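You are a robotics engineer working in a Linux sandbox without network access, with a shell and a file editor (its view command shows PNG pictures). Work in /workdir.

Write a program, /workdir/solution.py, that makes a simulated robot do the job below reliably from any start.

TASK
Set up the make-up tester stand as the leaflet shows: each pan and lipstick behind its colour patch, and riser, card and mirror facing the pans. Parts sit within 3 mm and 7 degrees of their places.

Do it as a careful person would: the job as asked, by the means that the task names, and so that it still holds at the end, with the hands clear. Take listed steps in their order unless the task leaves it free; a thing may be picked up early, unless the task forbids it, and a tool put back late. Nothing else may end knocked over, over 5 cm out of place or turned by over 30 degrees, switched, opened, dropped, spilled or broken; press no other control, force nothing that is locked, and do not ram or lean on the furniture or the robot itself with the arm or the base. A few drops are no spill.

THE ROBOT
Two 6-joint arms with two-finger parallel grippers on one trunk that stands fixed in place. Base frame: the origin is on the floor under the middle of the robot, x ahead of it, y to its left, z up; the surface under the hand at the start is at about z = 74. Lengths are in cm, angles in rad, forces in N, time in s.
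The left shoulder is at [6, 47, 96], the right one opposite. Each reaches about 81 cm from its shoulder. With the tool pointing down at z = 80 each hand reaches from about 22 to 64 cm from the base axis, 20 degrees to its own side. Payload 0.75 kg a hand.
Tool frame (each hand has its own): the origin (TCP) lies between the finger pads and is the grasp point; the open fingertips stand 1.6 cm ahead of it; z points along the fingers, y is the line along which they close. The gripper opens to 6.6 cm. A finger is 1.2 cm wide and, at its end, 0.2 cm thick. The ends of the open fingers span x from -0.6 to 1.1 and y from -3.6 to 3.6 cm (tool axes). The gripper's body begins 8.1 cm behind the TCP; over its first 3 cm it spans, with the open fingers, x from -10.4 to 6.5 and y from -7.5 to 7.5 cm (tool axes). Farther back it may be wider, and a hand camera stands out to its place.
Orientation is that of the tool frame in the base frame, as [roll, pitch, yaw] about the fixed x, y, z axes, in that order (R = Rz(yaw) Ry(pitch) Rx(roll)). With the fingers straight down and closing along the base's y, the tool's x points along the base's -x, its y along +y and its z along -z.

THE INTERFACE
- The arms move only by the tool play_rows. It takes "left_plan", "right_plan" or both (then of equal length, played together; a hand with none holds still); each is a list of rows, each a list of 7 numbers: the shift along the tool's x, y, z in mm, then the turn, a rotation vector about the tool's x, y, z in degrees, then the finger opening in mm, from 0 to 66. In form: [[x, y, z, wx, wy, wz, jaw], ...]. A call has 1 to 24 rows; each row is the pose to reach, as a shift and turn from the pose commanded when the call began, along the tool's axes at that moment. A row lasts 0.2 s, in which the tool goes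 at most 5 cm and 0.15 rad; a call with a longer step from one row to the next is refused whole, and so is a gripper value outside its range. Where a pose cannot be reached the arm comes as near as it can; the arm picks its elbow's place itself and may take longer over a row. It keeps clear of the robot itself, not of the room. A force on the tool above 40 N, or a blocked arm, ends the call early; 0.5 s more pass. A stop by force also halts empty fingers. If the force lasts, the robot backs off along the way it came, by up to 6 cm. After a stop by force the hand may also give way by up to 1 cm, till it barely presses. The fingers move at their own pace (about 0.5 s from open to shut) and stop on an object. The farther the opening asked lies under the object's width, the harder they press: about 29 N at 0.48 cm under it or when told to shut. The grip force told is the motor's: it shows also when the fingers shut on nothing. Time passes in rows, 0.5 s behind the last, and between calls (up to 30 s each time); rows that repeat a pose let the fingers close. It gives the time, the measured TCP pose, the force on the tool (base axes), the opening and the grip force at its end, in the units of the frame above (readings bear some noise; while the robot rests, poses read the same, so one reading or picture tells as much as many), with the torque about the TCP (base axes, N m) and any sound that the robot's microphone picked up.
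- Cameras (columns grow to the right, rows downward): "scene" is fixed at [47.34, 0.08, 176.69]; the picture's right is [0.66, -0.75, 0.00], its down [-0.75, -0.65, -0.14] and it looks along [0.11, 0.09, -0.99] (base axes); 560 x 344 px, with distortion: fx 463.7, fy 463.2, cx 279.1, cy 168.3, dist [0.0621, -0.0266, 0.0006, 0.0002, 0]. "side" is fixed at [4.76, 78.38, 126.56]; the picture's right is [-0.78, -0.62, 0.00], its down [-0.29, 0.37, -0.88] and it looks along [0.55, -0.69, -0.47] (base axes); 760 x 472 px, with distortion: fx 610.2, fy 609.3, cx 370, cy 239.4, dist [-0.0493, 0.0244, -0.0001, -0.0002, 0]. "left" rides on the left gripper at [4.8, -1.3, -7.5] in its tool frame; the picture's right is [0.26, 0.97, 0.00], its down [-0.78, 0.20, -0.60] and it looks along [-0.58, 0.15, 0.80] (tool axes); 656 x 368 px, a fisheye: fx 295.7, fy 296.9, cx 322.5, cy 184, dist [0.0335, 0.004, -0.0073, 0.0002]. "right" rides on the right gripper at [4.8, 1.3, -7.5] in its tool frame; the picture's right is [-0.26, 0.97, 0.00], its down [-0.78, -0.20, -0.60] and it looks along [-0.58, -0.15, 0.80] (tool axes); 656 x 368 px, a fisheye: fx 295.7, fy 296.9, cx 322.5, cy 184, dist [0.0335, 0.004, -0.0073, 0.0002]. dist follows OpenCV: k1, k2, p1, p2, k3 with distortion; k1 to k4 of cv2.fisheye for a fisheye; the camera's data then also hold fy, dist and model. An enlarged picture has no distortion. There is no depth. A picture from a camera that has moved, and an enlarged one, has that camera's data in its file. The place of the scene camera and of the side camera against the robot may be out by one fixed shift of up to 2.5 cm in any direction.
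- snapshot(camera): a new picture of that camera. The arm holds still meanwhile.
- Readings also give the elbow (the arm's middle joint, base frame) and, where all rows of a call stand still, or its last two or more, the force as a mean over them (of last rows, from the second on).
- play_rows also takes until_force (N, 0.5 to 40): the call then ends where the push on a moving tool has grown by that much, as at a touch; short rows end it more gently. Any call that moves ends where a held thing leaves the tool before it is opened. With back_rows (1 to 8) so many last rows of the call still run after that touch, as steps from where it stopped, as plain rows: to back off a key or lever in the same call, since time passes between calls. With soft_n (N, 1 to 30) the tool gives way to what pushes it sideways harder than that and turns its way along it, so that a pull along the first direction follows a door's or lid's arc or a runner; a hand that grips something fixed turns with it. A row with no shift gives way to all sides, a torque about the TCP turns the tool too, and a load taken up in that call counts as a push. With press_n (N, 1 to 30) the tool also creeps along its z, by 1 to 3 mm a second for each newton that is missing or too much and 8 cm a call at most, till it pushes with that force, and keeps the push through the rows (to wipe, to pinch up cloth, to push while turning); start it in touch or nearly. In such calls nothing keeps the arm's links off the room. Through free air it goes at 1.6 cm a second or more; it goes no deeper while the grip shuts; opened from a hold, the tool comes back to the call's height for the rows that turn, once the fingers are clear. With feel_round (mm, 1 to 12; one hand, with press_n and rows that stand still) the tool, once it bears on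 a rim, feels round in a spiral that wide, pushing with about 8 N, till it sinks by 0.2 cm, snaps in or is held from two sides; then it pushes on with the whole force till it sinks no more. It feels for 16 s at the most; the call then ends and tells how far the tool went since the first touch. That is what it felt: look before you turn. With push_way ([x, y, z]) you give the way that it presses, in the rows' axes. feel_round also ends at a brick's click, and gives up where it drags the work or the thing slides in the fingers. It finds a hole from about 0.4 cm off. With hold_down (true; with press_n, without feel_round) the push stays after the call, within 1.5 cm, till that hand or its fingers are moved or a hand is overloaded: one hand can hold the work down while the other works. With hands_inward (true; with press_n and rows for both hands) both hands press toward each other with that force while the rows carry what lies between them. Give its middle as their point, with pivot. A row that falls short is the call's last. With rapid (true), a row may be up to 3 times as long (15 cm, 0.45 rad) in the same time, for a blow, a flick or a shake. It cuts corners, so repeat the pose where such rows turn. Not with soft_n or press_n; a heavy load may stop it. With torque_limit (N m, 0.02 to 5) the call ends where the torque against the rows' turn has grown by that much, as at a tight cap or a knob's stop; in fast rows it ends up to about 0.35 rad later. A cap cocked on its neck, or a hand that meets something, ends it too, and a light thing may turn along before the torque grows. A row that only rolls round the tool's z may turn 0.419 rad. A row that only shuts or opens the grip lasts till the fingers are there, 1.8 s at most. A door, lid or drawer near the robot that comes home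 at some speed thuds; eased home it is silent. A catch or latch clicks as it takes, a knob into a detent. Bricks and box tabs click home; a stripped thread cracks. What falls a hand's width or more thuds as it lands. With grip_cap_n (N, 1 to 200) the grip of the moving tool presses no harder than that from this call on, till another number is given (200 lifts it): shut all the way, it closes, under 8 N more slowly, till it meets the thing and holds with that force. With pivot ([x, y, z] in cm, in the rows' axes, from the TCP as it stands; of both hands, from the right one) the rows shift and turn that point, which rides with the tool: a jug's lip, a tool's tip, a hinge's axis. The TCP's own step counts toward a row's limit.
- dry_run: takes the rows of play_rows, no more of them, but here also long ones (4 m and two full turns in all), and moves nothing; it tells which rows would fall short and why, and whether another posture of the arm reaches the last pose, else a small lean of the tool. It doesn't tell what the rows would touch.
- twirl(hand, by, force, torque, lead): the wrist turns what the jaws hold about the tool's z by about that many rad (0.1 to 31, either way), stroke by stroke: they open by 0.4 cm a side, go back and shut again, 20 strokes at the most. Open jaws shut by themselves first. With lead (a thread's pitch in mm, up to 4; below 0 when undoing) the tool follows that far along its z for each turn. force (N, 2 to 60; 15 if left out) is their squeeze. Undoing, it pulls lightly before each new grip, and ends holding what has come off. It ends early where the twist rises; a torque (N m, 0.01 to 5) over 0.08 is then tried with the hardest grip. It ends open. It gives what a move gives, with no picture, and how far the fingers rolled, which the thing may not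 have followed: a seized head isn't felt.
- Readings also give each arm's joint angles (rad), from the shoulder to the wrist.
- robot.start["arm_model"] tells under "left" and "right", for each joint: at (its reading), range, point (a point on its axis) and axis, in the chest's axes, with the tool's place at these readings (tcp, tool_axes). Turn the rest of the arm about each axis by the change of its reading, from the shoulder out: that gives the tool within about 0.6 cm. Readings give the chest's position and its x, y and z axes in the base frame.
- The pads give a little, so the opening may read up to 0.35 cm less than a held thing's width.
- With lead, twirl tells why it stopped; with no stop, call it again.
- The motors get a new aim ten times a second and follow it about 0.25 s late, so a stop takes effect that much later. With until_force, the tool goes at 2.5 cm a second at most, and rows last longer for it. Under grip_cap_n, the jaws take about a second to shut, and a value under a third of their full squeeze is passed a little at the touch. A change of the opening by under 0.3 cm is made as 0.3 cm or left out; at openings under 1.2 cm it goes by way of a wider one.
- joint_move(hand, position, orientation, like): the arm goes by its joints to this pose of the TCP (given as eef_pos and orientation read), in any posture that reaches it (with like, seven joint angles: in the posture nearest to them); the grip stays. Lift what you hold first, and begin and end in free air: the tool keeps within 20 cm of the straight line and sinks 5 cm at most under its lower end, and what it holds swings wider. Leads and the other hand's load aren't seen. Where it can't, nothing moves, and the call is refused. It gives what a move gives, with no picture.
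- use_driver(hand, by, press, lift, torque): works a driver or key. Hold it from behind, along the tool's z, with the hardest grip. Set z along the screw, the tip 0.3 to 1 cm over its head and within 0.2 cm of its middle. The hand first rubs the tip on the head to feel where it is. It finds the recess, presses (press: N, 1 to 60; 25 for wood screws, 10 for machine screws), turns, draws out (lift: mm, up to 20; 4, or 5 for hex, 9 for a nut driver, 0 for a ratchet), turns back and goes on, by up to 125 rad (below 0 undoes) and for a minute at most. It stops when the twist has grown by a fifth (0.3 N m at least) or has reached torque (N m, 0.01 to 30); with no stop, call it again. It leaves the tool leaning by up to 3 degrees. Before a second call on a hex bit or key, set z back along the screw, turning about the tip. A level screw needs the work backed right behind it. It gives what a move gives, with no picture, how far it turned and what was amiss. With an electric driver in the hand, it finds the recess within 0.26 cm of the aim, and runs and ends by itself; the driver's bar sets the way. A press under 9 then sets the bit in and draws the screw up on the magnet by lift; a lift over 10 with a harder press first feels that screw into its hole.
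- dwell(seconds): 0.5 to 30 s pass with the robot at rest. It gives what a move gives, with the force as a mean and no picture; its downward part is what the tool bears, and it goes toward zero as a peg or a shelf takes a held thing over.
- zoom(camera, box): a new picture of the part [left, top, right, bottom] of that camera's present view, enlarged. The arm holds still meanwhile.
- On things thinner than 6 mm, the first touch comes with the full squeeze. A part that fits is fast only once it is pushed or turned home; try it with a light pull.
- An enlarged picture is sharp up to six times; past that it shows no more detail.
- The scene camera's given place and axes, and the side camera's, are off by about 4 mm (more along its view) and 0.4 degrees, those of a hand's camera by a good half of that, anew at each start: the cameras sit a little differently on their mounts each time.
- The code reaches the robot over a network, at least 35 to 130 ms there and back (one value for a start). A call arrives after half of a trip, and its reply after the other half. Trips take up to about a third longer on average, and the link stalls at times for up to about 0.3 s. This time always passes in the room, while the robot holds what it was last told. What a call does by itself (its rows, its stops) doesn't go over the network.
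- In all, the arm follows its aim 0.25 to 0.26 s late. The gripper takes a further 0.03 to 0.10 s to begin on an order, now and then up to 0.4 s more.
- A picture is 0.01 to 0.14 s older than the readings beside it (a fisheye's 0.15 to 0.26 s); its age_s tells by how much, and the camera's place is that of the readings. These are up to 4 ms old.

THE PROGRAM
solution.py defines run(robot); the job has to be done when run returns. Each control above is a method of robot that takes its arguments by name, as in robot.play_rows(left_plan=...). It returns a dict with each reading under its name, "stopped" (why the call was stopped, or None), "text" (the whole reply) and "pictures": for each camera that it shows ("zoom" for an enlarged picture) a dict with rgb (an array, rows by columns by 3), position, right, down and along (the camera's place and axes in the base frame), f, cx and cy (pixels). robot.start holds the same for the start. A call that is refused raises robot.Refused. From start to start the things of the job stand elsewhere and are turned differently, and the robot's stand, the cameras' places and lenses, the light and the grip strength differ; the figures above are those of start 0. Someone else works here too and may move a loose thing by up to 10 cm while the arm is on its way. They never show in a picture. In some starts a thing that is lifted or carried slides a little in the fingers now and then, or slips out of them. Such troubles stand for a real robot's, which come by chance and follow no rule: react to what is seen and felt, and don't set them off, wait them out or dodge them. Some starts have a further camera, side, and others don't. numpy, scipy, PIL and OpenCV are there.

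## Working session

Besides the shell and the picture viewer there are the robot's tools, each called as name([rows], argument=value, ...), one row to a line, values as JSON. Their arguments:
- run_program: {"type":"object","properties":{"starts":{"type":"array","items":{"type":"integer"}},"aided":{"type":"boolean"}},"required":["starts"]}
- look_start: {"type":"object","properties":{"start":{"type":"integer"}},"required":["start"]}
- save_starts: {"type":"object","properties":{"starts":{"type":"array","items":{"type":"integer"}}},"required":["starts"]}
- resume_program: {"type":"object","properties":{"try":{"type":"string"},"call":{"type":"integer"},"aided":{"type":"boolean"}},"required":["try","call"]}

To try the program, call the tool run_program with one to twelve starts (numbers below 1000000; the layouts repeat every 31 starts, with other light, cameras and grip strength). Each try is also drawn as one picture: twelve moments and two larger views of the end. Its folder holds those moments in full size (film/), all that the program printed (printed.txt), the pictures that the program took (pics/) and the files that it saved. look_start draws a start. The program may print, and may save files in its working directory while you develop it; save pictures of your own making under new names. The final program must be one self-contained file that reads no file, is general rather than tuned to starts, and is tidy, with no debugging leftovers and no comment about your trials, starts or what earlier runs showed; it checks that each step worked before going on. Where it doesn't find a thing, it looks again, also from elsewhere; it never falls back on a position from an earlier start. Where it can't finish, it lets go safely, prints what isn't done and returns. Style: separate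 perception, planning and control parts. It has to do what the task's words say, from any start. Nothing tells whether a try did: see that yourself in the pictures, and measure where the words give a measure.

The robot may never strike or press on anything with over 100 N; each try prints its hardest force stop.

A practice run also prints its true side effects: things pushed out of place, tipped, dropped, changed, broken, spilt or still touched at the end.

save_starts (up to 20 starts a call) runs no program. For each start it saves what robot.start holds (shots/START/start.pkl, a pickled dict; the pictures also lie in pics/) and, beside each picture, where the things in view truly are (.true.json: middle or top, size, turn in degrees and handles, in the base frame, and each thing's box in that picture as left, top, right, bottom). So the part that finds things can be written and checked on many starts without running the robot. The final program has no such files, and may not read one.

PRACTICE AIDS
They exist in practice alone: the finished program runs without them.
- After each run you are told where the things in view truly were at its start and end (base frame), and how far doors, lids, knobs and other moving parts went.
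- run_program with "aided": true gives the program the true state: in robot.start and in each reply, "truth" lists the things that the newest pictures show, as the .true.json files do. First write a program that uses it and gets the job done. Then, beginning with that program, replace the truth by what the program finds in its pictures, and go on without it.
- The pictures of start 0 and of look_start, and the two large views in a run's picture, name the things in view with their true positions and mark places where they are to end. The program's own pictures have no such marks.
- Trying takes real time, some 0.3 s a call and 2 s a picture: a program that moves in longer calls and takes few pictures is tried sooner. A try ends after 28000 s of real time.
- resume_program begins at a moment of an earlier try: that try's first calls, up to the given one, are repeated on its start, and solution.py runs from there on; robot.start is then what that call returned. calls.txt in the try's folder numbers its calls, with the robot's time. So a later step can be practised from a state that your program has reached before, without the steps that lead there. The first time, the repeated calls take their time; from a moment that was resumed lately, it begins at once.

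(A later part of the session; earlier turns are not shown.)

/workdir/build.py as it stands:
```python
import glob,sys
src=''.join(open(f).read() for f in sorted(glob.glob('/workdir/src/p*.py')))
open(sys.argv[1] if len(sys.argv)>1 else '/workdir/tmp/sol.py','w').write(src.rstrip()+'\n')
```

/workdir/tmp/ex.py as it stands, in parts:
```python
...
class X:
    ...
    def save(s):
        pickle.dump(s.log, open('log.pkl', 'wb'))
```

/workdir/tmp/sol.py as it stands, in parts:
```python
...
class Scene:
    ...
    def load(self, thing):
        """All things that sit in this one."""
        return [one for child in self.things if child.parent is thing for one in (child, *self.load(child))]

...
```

```bash
cd /workdir; cat src/p35_survey.py src/p40_kinematics.py; cat tmp/arm0.py tmp/dbg.py tmp/s5.py; cat solution.py
```

```text
WORK_AREA = np.array([(x, y, z) for x in (28, 78) for y in (-28, 52) for z in (TABLE_Z, TABLE_Z + 8)])


def overview(robot):
    """The work area in one fine picture of the scene camera."""
    plain = View(robot.start['pictures']['scene'])
    corners = plain.pixels(WORK_AREA).astype(np.float32)
    low, high = np.maximum(corners.min(0), 0), np.minimum(corners.max(0), plain.size)
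    distance = length(WORK_AREA.mean(0) - plain.pose[:3, 3])
    tile = plain.size / np.clip(distance / plain.focal[0] / 0.085, 2, 5)
    counts = np.ceil((high - low) / (0.94 * tile)).astype(int)
    boxes = [(*low, *high)]
    for left, top in itertools.product(*(np.linspace(low[i], max(high[i] - tile[i], 0), counts[i]) for i in (0, 1))):
        outline = (rectangle(*tile) + tile / 2 + (left, top)).astype(np.float32)
        if cv2.intersectConvexConvex(outline, cv2.convexHull(corners))[0] > 0.06 * tile.prod():
            boxes.append((left, top, left + tile[0], top + tile[1]))
    whole, *tiles = (robot.zoom(camera='scene', box=[int(edge) for edge in box])['pictures']['zoom'] for box in boxes)
    return View(stitched(whole, tiles))


def search(view, scene, thing, area=WORK_AREA):
    """The best fit of a thing standing anywhere on the table that the view shows, or None."""
    shape, others = scene.assembly(thing), scene.bodies([thing, *scene.load(thing)])
    size = length(thing.shape.points[:, :2]).max()
    reach, band = (2.0, 0.25) if size < 3 else (3.0, 0.45) if size < 12 else (5.0, 0.8)
    low, high = area[:, :2].min(0), area[:, :2].max(0)
    anchors = [point for point in itertools.product(*(np.arange(low[i] + reach, high[i] + reach, 2 * reach) for i in (0, 1)))]
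    step = 30 if size < 3 else 10
    yaws = range(0, thing.period, step) if thing is not scene.leaflet else (-90,)
    for fit in scan(view, shape, anchors, yaws, reach, band, [TABLE, *others], count=6):
        if fit.share > 0.45 and fit.seen > 15 and all(gap_between(shape, fit.pose, *body) > -0.5 for body in others):
            return fit
    return None


def survey_table(view, scene):
    """Finds all things whose place is not known in a view from the scene camera, and aligns that camera."""
    free = moved_spread(spread(z=1.5, rx=0.3, ry=0.3), inverse(view.pose) @ shifted(*WORK_AREA.mean(0)))
    for thing in scene.things:
        if thing.pose is None and thing.parent is None:
            fit = search(view, scene, thing)
            if fit:
                if thing is scene.base:
                    fit_shapes(view, [fit], [TABLE], camera_spread=free)
                thing.put(fit.pose)


# ---------------------------------------------------------------------------
# Kinematics
# ---------------------------------------------------------------------------

JOINTS = [0, 1, 3, 4, 5, 6]


def about_y(angle):
    cos, sin = math.cos(angle), math.sin(angle)
    return np.array([[cos, 0, sin], [0, 1, 0], [-sin, 0, cos]])


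def about_z(angle):
    cos, sin = math.cos(angle), math.sin(angle)
    return np.array([[cos, -sin, 0], [sin, cos, 0], [0, 0, 1]])


class Chain:
    """An arm's links. Its joints are waist, shoulder, elbow, forearm roll, wrist bend and wrist roll."""

    def __init__(self, model, chest):
        at = np.array(model['at'])[JOINTS]
        _, self.shoulder, elbow, _, wrist, _ = np.array(model['point'])[JOINTS] + chest
        self.side = np.sign(model['axis'][0][2])
        ahead, _, up = about_z(self.side * at[0]).T @ (elbow - self.shoulder)
        self.upper, self.crook = math.hypot(ahead, up), math.atan2(ahead, up) - at[1]
        self.forearm, self.hand = length(wrist - elbow), length(np.add(model['tcp'], chest) - wrist)
        self.limits = np.array(model['range'])[JOINTS] + (0.12, -0.12)
        self.limits[2, 0], self.limits[4, 0] = self.crook + 0.3, 0.15

    def frames(self, joints):
        """The poses of the forearm, at the wrist, and of the tool."""
        waist = about_z(self.side * joints[0])
        forearm = waist @ about_y(joints[1] + joints[2]) @ about_z(self.side * joints[3])
        tool = forearm @ about_y(joints[4]) @ about_z(self.side * joints[5])
        wrist = self.shoulder + self.upper * waist @ about_y(joints[1] + self.crook)[:, 2] + self.forearm * forearm[:, 2]
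        return rigid(forearm, wrist), rigid(tool, wrist + self.hand * tool[:, 2])

    def tool(self, joints):
        return self.frames(joints)[1]

    def jacobian(self, joints):
        """The tool's shift and turn, in its own axes, for a step of each joint."""
        back = inverse(self.tool(joints))
        return np.column_stack([six_of(back @ self.tool(joints + 1e-5 * step)) / 1e-5 for step in np.eye(6)])

    def solve(self, pose):
        """The joints that bring the tool to pose, or as near to it as the stretched arm comes."""
        x, y, z = pose[:3, 3] - self.hand * pose[:3, 2] - self.shoulder
        heading = math.atan2(y, x)
        cos = (x * x + y * y + z * z - self.upper ** 2 - self.forearm ** 2) / (2 * self.upper * self.forearm)
        bend = math.acos(min(max(cos, -1), 1))
        lean = math.atan2(math.hypot(x, y), z) - math.atan2(self.forearm * math.sin(bend),
                                                            self.upper + self.forearm * math.cos(bend))
        wrist = (about_z(heading) @ about_y(lean + bend)).T @ pose[:3, :3]
        return np.array([self.side * heading, lean - self.crook, bend + self.crook,
                         self.side * math.atan2(wrist[1, 2], wrist[0, 2]), math.acos(min(max(wrist[2, 2], -1), 1)),
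                         self.side * math.atan2(wrist[2, 1], -wrist[2, 0])])

    def room(self, joints):
        """How far the joints keep within their limits, in rad; below 0 outside them."""
        return min((joints - self.limits[:, 0]).min(), (self.limits[:, 1] - joints).min())


from dbg import *
SAG = np.array([0, -0.022, -0.0075, 0, 0, 0])
SLACK = np.array([0.003, 0.020, 0.0085, 0.004, 0.0055, 0.0045])
BACK_OFF = np.array([0.003, 0.009, 0.006, 0.005, 0.006, 0.005])
STILL = 0.0005
DOWN=np.diag([-1.,1,-1,1])
def eased(count):
    share = np.arange(1, count + 1) / count
    return share - 0.6 * np.sin(2 * np.pi * share) / (2 * np.pi)
class Arm:
    def __init__(self, robot, name):
        self.robot, self.name = robot, name
        self.chain = Chain(robot.start['arm_model'][name], robot.start['chest position'])
        self.slack, self.jaw = SLACK.copy(), 6.6
        self.read(robot.start)
        self.aim = self.joints
        self.sides = np.zeros(6)
        self.log=[]
    def read(self, reply):
        self.reply=reply
        joints = np.array(reply[self.name + '_joint angles'])[JOINTS]
        told = rigid(Rotation.from_euler('xyz', reply[self.name + '_orientation']).as_matrix(), reply[self.name + '_eef_pos'])
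        slope = self.chain.jacobian(joints)[:3] / 0.012
        miss = (inverse(self.chain.tool(joints)) @ told)[:3, 3] / 0.012
        self.joints = joints + np.linalg.solve(slope.T @ slope + np.eye(6) / 0.0006 ** 2, slope.T @ miss)
        self.width = reply[self.name + '_gripper_width']
    @property
    def pose(self): return self.chain.tool(self.joints)
    def play(self, aims, **options):
        poses, last = [], self.aim
        for aim in aims:
            step = six_of(inverse(self.chain.tool(last)) @ self.chain.tool(aim))
            count = int(max(length(step[:3]) / 4.3, length(step[3:]) / 0.13)) + 1
            poses += [last + (aim - last) * (index + 1) / count for index in range(count)]
            last = aim
        for first in range(0, len(poses), 24):
            back = inverse(self.chain.tool(self.aim))
            steps = [six_of(back @ self.chain.tool(aim)) for aim in poses[first:first + 24]]
            rows = [[*map(float, np.r_[10 * step[:3], np.degrees(step[3:]), 10 * self.jaw])] for step in steps]
            reply = self.robot.play_rows(**{self.name + '_plan': rows}, **options)
            self.read(reply)
            self.aim = poses[first:first + 24][-1]
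            if reply['stopped']:
                print('STOP',reply['text']); self.aim=self.joints; self.sides=np.zeros(6)
                return False
        return True
    def follow(self, path, free=True, **options):
        start=self.joints; s0=self.sides
        last, sides, aims = self.joints, self.sides, []
        for target in path:
            moving = np.abs(target - last) > STILL
            new_sides = np.where(moving, np.sign(target - last), sides)
            if not aims and (new_sides != sides).any():
                aims.append(last + SAG + (0.1 * sides + 0.9 * new_sides) * self.slack)
            last, sides = np.where(moving, target, last), new_sides
            aims.append(last + SAG + sides * self.slack)
        self.sides = sides
        done = self.play(aims, **options)
        self.log.append((start,s0,last,sides,self.joints))
        if done and free: self.aim = self.joints + SAG + sides * self.slack
        return done
    def sweep(self, goal):
        turn=np.abs(goal-self.joints); count=int(max(turn[:3].max()/0.04,turn[3:].max()/0.08))+2
        return self.follow([self.joints+(goal-self.joints)*s for s in eased(count)])
    def straight(self, pose, pace=1.5, rest=0,**kw):
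        start=self.pose; step=six_of(inverse(start)@pose); count=int(max(length(step[:3])/pace,length(step[3:])/0.07))+2
        return self.follow([self.chain.solve(between(start,pose,s)) for s in [*eased(count),*[1]*rest]],**kw)
    def settle(self, pose, ways=None):
        goal=self.chain.solve(pose); ways=self.sides if ways is None else ways
        back=ways*(goal-self.joints)<-STILL
        via=np.where(back,goal-ways*BACK_OFF,self.joints)
        return self.follow(([via,via] if back.any() else [])+[goal,goal,goal])
    def grip(self,jaw,n=3):
        self.jaw=jaw; return self.play([self.aim]*n)
def tool_at(p,yaw=0,tilt=0,roll=0): return shifted(*p)@turned('z',yaw)@turned('y',-tilt)@turned('x',roll)@DOWN
import sys; sys.path.insert(0,'/workdir/tmp')
import pickle, json, glob
from sol import *
from mont import montage
from PIL import Image
np.set_printoptions(precision=2,suppress=True,linewidth=170)
def overlay(view,bodies,others=(),scale=1,edges=True,gamma=0.8):
    im=np.uint8(255*np.clip(view.image/1.25,0,1)**gamma)
    im=cv2.resize(im,None,fx=scale,fy=scale,interpolation=cv2.INTER_CUBIC) if scale!=1 else im.copy()
    for i,(sh,po) in enumerate(bodies):
        o=visible_outline(view,sh,po,[b for j,b in enumerate(bodies) if j!=i]+list(others))
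        if not len(o.points): continue
        u=view.pixels(carry(po,o.points)); px,n,w=find_edges(view,o,po,3)
        good=(w>0.2)&(np.abs(((px-u)*n).sum(1))<1.6)
        for p,g in zip((u+.5)*scale-.5,good):
            cv2.circle(im,(int(p[0]*16),int(p[1]*16)),10,(0,255,0) if g else (255,0,0),-1,cv2.LINE_AA,4)
    return im
def truth(i):
    T={}
    for c in ['scene','side','left','right']:
        for t in json.load(open(f'/workdir/shots/{i%31}/pics/000_{c}.true.json'))['things']: T[t['name']]=t
    return T
def tpose(t): return standing(*t['centre'][:2],t['yaw'])
def toolpose(r,h): return rigid(Rotation.from_euler('xyz',r[h+'_orientation']).as_matrix(),r[h+'_eef_pos'])
from dbg import *
import time,sol
NAMES={'base':'white tester base','riser':'black lipstick riser','big brush':'big blusher brush','slim brush':'slim eyeshadow brush'}
def tname(n): return NAMES.get(n) or n.replace('rose','pink').replace(' pan',' eyeshadow pan').replace(' lipstick',' tester lipstick')
class R:
    def __init__(s,P): s.P=P
def mosaic(st):
    P,S=pickle.load(open(f'/workdir/runs/012_start{st}/log.pkl','rb')); p=P[0]
    whole={k:v for k,v in p.items() if k not in('dist','model','fy')}
    K=np.array([[p['f'],0,p['cx']],[0,p['fy'],p['cy']],[0,0,1]]); K2=K.copy(); K2[1,1]=p['f']
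    whole['rgb']=cv2.undistort(p['rgb'],K,p['dist'],None,K2)
    return View(stitched(whole,P[1:]))
if __name__=='__main__':
  old=sol.scan
  def spy(*a,**k):
    t=time.time(); r=old(*a,**k); spy.last=([round(float(f.share),2) for f in r[:3]],round(time.time()-t,1)); LOG.append(spy.last); return r
  sol.scan=spy
  for st in map(int,sys.argv[1:]):
    v=mosaic(st); sc=Scene(); LOG=[]; t=time.time(); survey_table(v,sc); T=truth(st); print(st,round(time.time()-t,1))
    d=sc.base.pose[:2,3]-T[NAMES['base']]['centre'][:2]
    for th,l in zip(sc.things,LOG):
        t=T.get(tname(th.name))
        print('  ',th.name,l,'MISSING' if th.pose is None else ((th.pose[:2,3]-d-t['centre'][:2]).round(1),round(wrapped(yaw_of(th.pose)-t['yaw'],th.period))) if t else (th.pose[:2,3].round(1),round(yaw_of(th.pose))))
import sys; sys.path.insert(0,'/workdir/tmp')
from arm0 import *
def run(robot):
    A={h:Arm(robot,h) for h in('left','right')}
    for h,a in A.items(): a.sweep(a.chain.solve(tool_at((20,-a.chain.side*58,102),0)))
    P=[robot.snapshot(camera='scene')['pictures']['scene']]
    for j in range(3):
        for i in range(3):
            P.append(robot.zoom(camera='scene',box=[i*180,j*110,i*180+200,j*110+124])['pictures']['zoom'])
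    S=robot.snapshot(camera='side')['pictures']['side'] if 'side' in robot.start['pictures'] else None
    pickle.dump(([dict(p) for p in P],S and dict(S)),open('log.pkl','wb'))
```

View /workdir/start0/pics/000_scene.png

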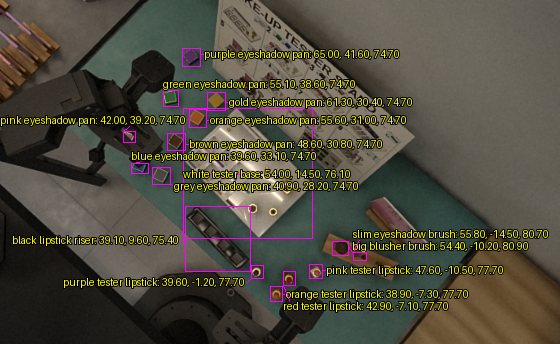

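View /workdir/start0/pics/000_side.png

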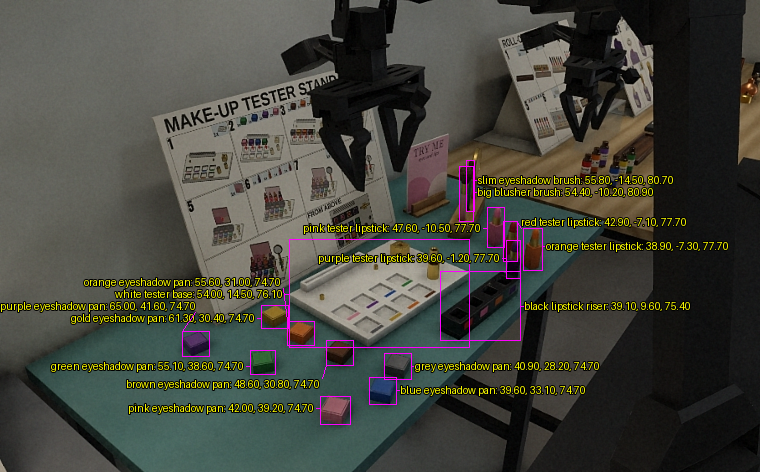

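```bash
cd /workdir; python3 build.py; cat tmp/mont.py; cat > tmp/v1.py <<'E'
from dbg import *
LOG=pickle.load(open('/workdir/runs/009_start2/log.pkl','rb'))
L=LOG[0]
print([(l[0],l[1]) for l in L])
ims=[l[2]['rgb'] for l in L]
idx=[0,3,6,len(L)//2+1,len(L)-4,len(L)-1]
im=np.vstack([np.hstack([cv2.resize(ims[i],(500,500)) for i in idx[:3]]),np.hstack([cv2.resize(ims[i],(500,500)) for i in idx[3:]])])
Image.fromarray(im).save('/workdir/tmp/m.png')
E
cd tmp; python3 v1.py
```

```text
import numpy as np, cv2
from PIL import Image, ImageDraw
def montage(ims, path, cols=2, labels=None, scale=1.0):
    ims=[np.asarray(i) for i in ims]
    if scale!=1: ims=[cv2.resize(i,None,fx=scale,fy=scale,interpolation=cv2.INTER_AREA if scale<1 else cv2.INTER_CUBIC) for i in ims]
    h=max(i.shape[0] for i in ims); w=max(i.shape[1] for i in ims)
    W=Image.new('RGB',(w*min(cols,len(ims)),h*((len(ims)+cols-1)//cols)))
    for j,i in enumerate(ims):
        im=Image.fromarray(i)
        ImageDraw.Draw(im).text((4,4),str(labels[j] if labels else j),fill='yellow')
        W.paste(im,(w*(j%cols),h*(j//cols)))
    W.save(path)
[('start', 'left'), ('start', 'right'), ('cal', 'left'), ('cal', 'left'), ('cal', 'left'), ('cal', 'left'), ('cal', 'left'), ('cal', 'left'), ('cal', 'left'), ('cal', 'left'), ('cal', 'left'), ('cal', 'left'), ('cal', 'left'), ('cal', 'left'), ('cal', 'left'), ('cal', 'left'), ('cal', 'left'), ('cal', 'left'), ('cal', 'left'), ('cal', 'left'), ('cal', 'left'), ('cal', 'left'), ('cal', 'left'), ('cal', 'left'), ('cal', 'left'), ('cal', 'left'), ('cal', 'left'), ('cal', 'left'), ('cal', 'right'), ('cal', 'right'), ('cal', 'right'), ('cal', 'right'), ('cal', 'right'), ('cal', 'right'), ('cal', 'right'), ('cal', 'right'), ('cal', 'right'), ('cal', 'right'), ('cal', 'right'),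 ('cal', 'right'), ('cal', 'right'), ('cal', 'right'), ('cal', 'right'), ('cal', 'right')]
```

View /workdir/tmp/m.png

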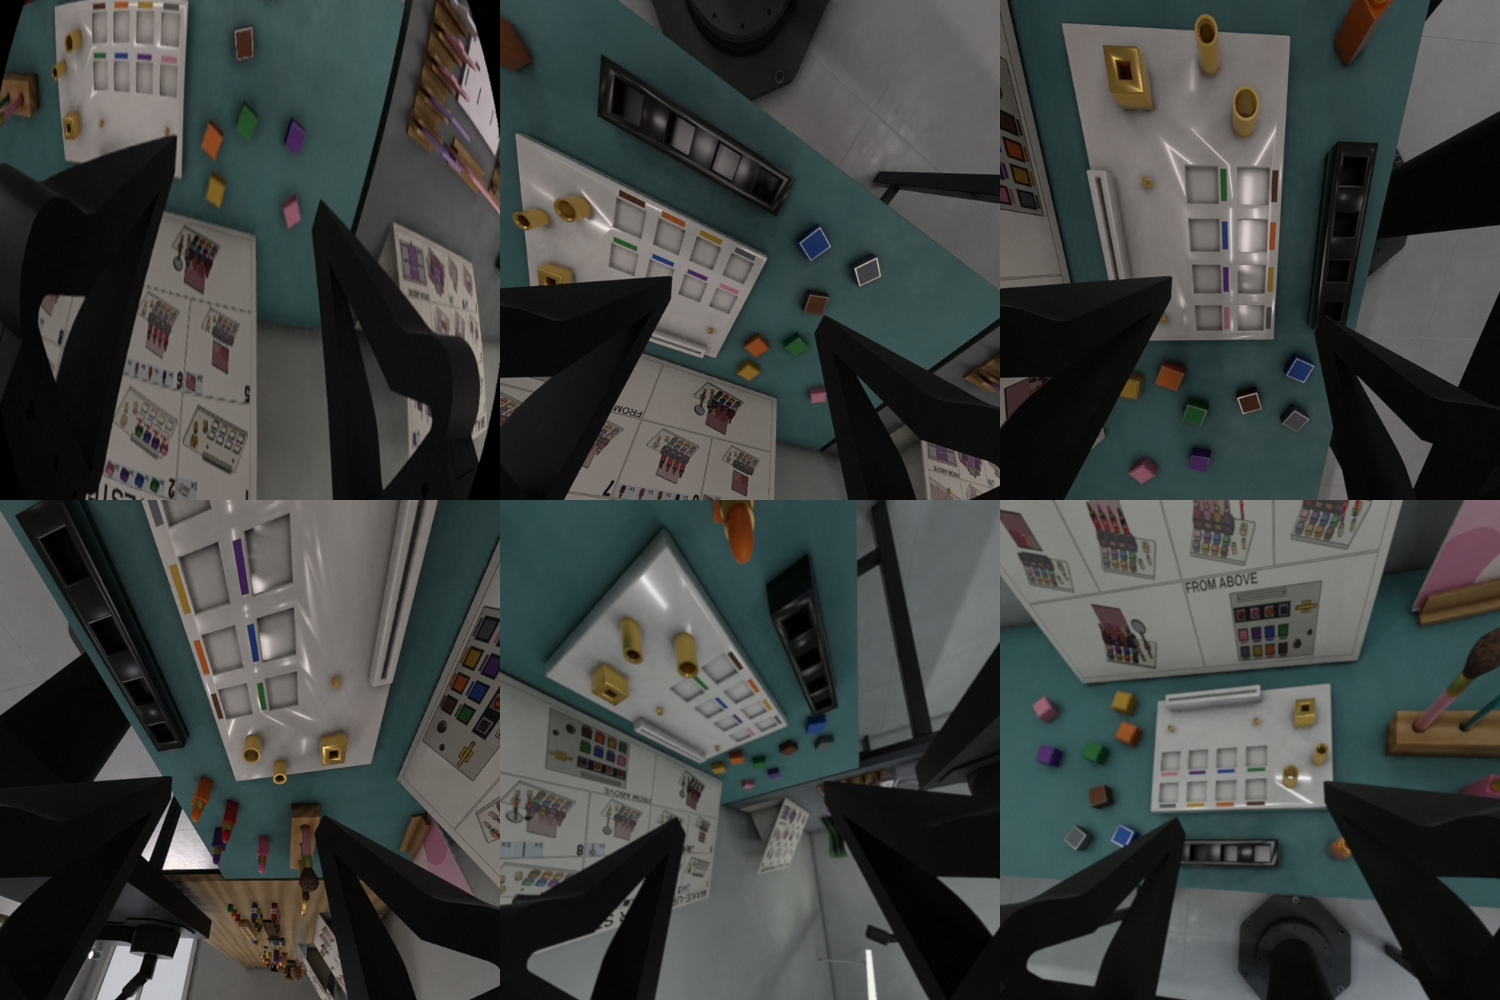

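```bash
cd /workdir; python3 - <<'E'
import pickle,numpy as np
s=pickle.load(open('shots/0/start.pkl','rb'))
print(s.keys()); print(s['arm_model']['left']); print(s['arm_model']['right']['range'])
p=s['pictures']['left']; print({k:v for k,v in p.items() if k!='rgb'})
import json
print(json.dumps(json.load(open('shots/0/pics/000_scene.true.json')))[:1500])
E
ls runs/012_start7 runs/012_start7/pics | head -30; head -5 runs/012_start7/calls.txt; cat tmp/c2.py | head -40
```

```text
dict_keys(['stopped', 'text', 't', 'left_eef_pos', 'left_orientation', 'left_force', 'left_wrist_torque', 'left_gripper_width', 'left_finger_force', 'left_joint angles', 'left_elbow', 'right_eef_pos', 'right_orientation', 'right_force', 'right_wrist_torque', 'right_gripper_width', 'right_finger_force', 'right_joint angles', 'right_elbow', 'chest position', 'chest axes', 'pictures', 'arm_model'])
{'at': [0.45379, 0.24382, 0.0, 1.40307, -0.00192, 1.50744, 0.45256], 'range': [[-3.05433, 3.05433], [-1.81514, 1.22173], [0.0, 0.0], [0.03491, 3.10669], [-3.05433, 3.05433], [-1.8326, 2.19911], [-3.05433, 3.05433]], 'point': [[6.0, 47.0, -4.8], [6.0, 47.0, 0.0], [6.0, 47.0, 0.0], [17.7, 41.29, 27.68], [35.63, 32.55, 26.15], [44.59, 28.18, 25.39], [44.48, 28.26, 14.92]], 'axis': [[0.0, 0.0, -1.0], [0.4383, 0.8988, 0.0], [0.0, 0.0, 0.0], [0.4383, 0.8988, 0.0], [-0.8962, 0.437, 0.0761], [0.4385, 0.8988, 0.002], [0.0106, -0.0073, 0.9999]], 'slides': [False, False, False, False, False, False, False], 'tcp': [44.39, 28.33, 5.42], 'tool_axes': [[-1.0, 0.0004, 0.0098], [0.0005, 1.0, 0.0073], [-0.0098, 0.0073, -0.9999]]}
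[[-3.05433, 3.05433], [-1.81514, 1.22173], [0.0, 0.0], [0.03491, 3.10669], [-3.05433, 3.05433], [-1.8326, 2.19911], [-3.05433, 3.05433]]
{'position': array([ 39.68,  27.02, 108.91]), 'right': array([-0.2558,  0.9667,  0.0089]), 'down': array([0.7815, 0.2014, 0.5905]), 'along': array([ 0.569,  0.158, -0.807]), 'f': 295.7, 'cx': 322.5, 'cy': 184.0, 'fy': 296.9, 'dist': array([ 0.0335,  0.004 , -0.0073,  0.0002]), 'model': 'fisheye', 'age_s': 0.174}
{"time_s": 0.0, "things": [{"name": "white tester base", "centre": [54.0, 14.5, 76.1], "size": [24.0, 16.4, 4.2], "yaw": -94.0, "tilt": 0, "foot_top_z": [74.0, 78.2], "box": [183, 108, 312, 238]}, {"name": "black lipstick riser", "centre": [39.1, 9.6, 75.4], "size": [16.0, 3.4, 2.8], "yaw": -94.0, "tilt": 0, "foot_top_z": [74.0, 76.8], "box": [185, 206, 250, 271]}, {"name": "blue eyeshadow pan", "centre": [39.6, 33.1, 74.7], "size": [2.7, 2.7, 1.5], "yaw": -70.0, "tilt": 0, "foot_top_z": [74.0, 75.5], "box": [131, 163, 148, 173]}, {"name": "grey eyeshadow pan", "centre": [40.9, 28.2, 74.7], "size": [2.7, 2.7, 1.5], "yaw": -74.0, "tilt": 0, "foot_top_z": [74.0, 75.5], "box": [152, 167, 170, 184]}, {"name": "brown eyeshadow pan", "centre": [48.6, 30.8, 74.7], "size": [2.7, 2.7, 1.5], "yaw": -81.0, "tilt": 0, "foot_top_z": [74.0, 75.5], "box": [167, 133, 185, 150]}, {"name": "pink eyeshadow pan", "centre": [42.0, 39.2, 74.7], "size": [2.7, 2.7, 1.5], "yaw": -69.0, "tilt": 0, "foot_top_z": [74.0, 75.5], "box": [123, 131, 135, 142]}, {"name": "orange eyeshadow pan", "centre": [55.6, 31.0, 74.7], "size": [2.7, 2.7, 1.5], "yaw": 11.0, "tilt": 0, "foot_top_z": [74.0, 75.5], "box": [189, 109, 206, 127]}, {"name": "green eyeshadow pan", "centre": [55.1, 38.6, 74.7], "size": [2.7, 2.7, 1.5], "yaw": 54.0, "tilt": 0, "foot_top_z": [74.0, 75.5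], "box": [163, 90, 178, 106]}, {"name": "gold eyeshadow pan", "centre": [61.3, 30.4, 74.7], "size": [2.7, 2.7, 1.5], "yaw": 174.0, "tilt": 0, "foot_
runs/012_start7:
calls.txt
film
film.png
log.pkl
pics
printed.txt
solution.py

runs/012_start7/pics:
000_left.json
000_left.png
000_right.json
000_right.png
000_scene.json
000_scene.png
000_side.json
000_side.png
007_scene.json
007_scene.png
008_zoom.json
008_zoom.png
009_zoom.json
009_zoom.png
010_zoom.json
010_zoom.png
011_zoom.json
011_zoom.png
012_zoom.json
012_zoom.png
1 5.4 s play_rows
2 8.4 s play_rows
3 13.8 s play_rows
4 18.2 s play_rows
5 18.3 s snapshot
from arm0 import *
O=pickle.load(open('/workdir/runs/011_start2/log.pkl','rb')); S=pickle.load(open('/workdir/shots/2/start.pkl','rb')); C=Chain(S['arm_model']['left'],(0,0,96))
print(S['right_eef_pos'])
A=[];B=[]
for n,L in O.items():
    m=np.mean([a-j for a,j,_ in L],0)
    for a,j,_ in L:
        T0,T1=C.tool(a),C.tool(j+m); A.append(np.r_[(T1[:3,3]-T0[:3,3])*10,1e3*vector_of(T1[:3,:3]@T0[:3,:3].T)]); B.append((j+m-a)*1e3)
A=np.array(A);B=np.array(B); print(A.std(0)); print(np.corrcoef(A.T)); print(np.corrcoef(B.T)); print(np.c_[A,B][:24].round(1))
```

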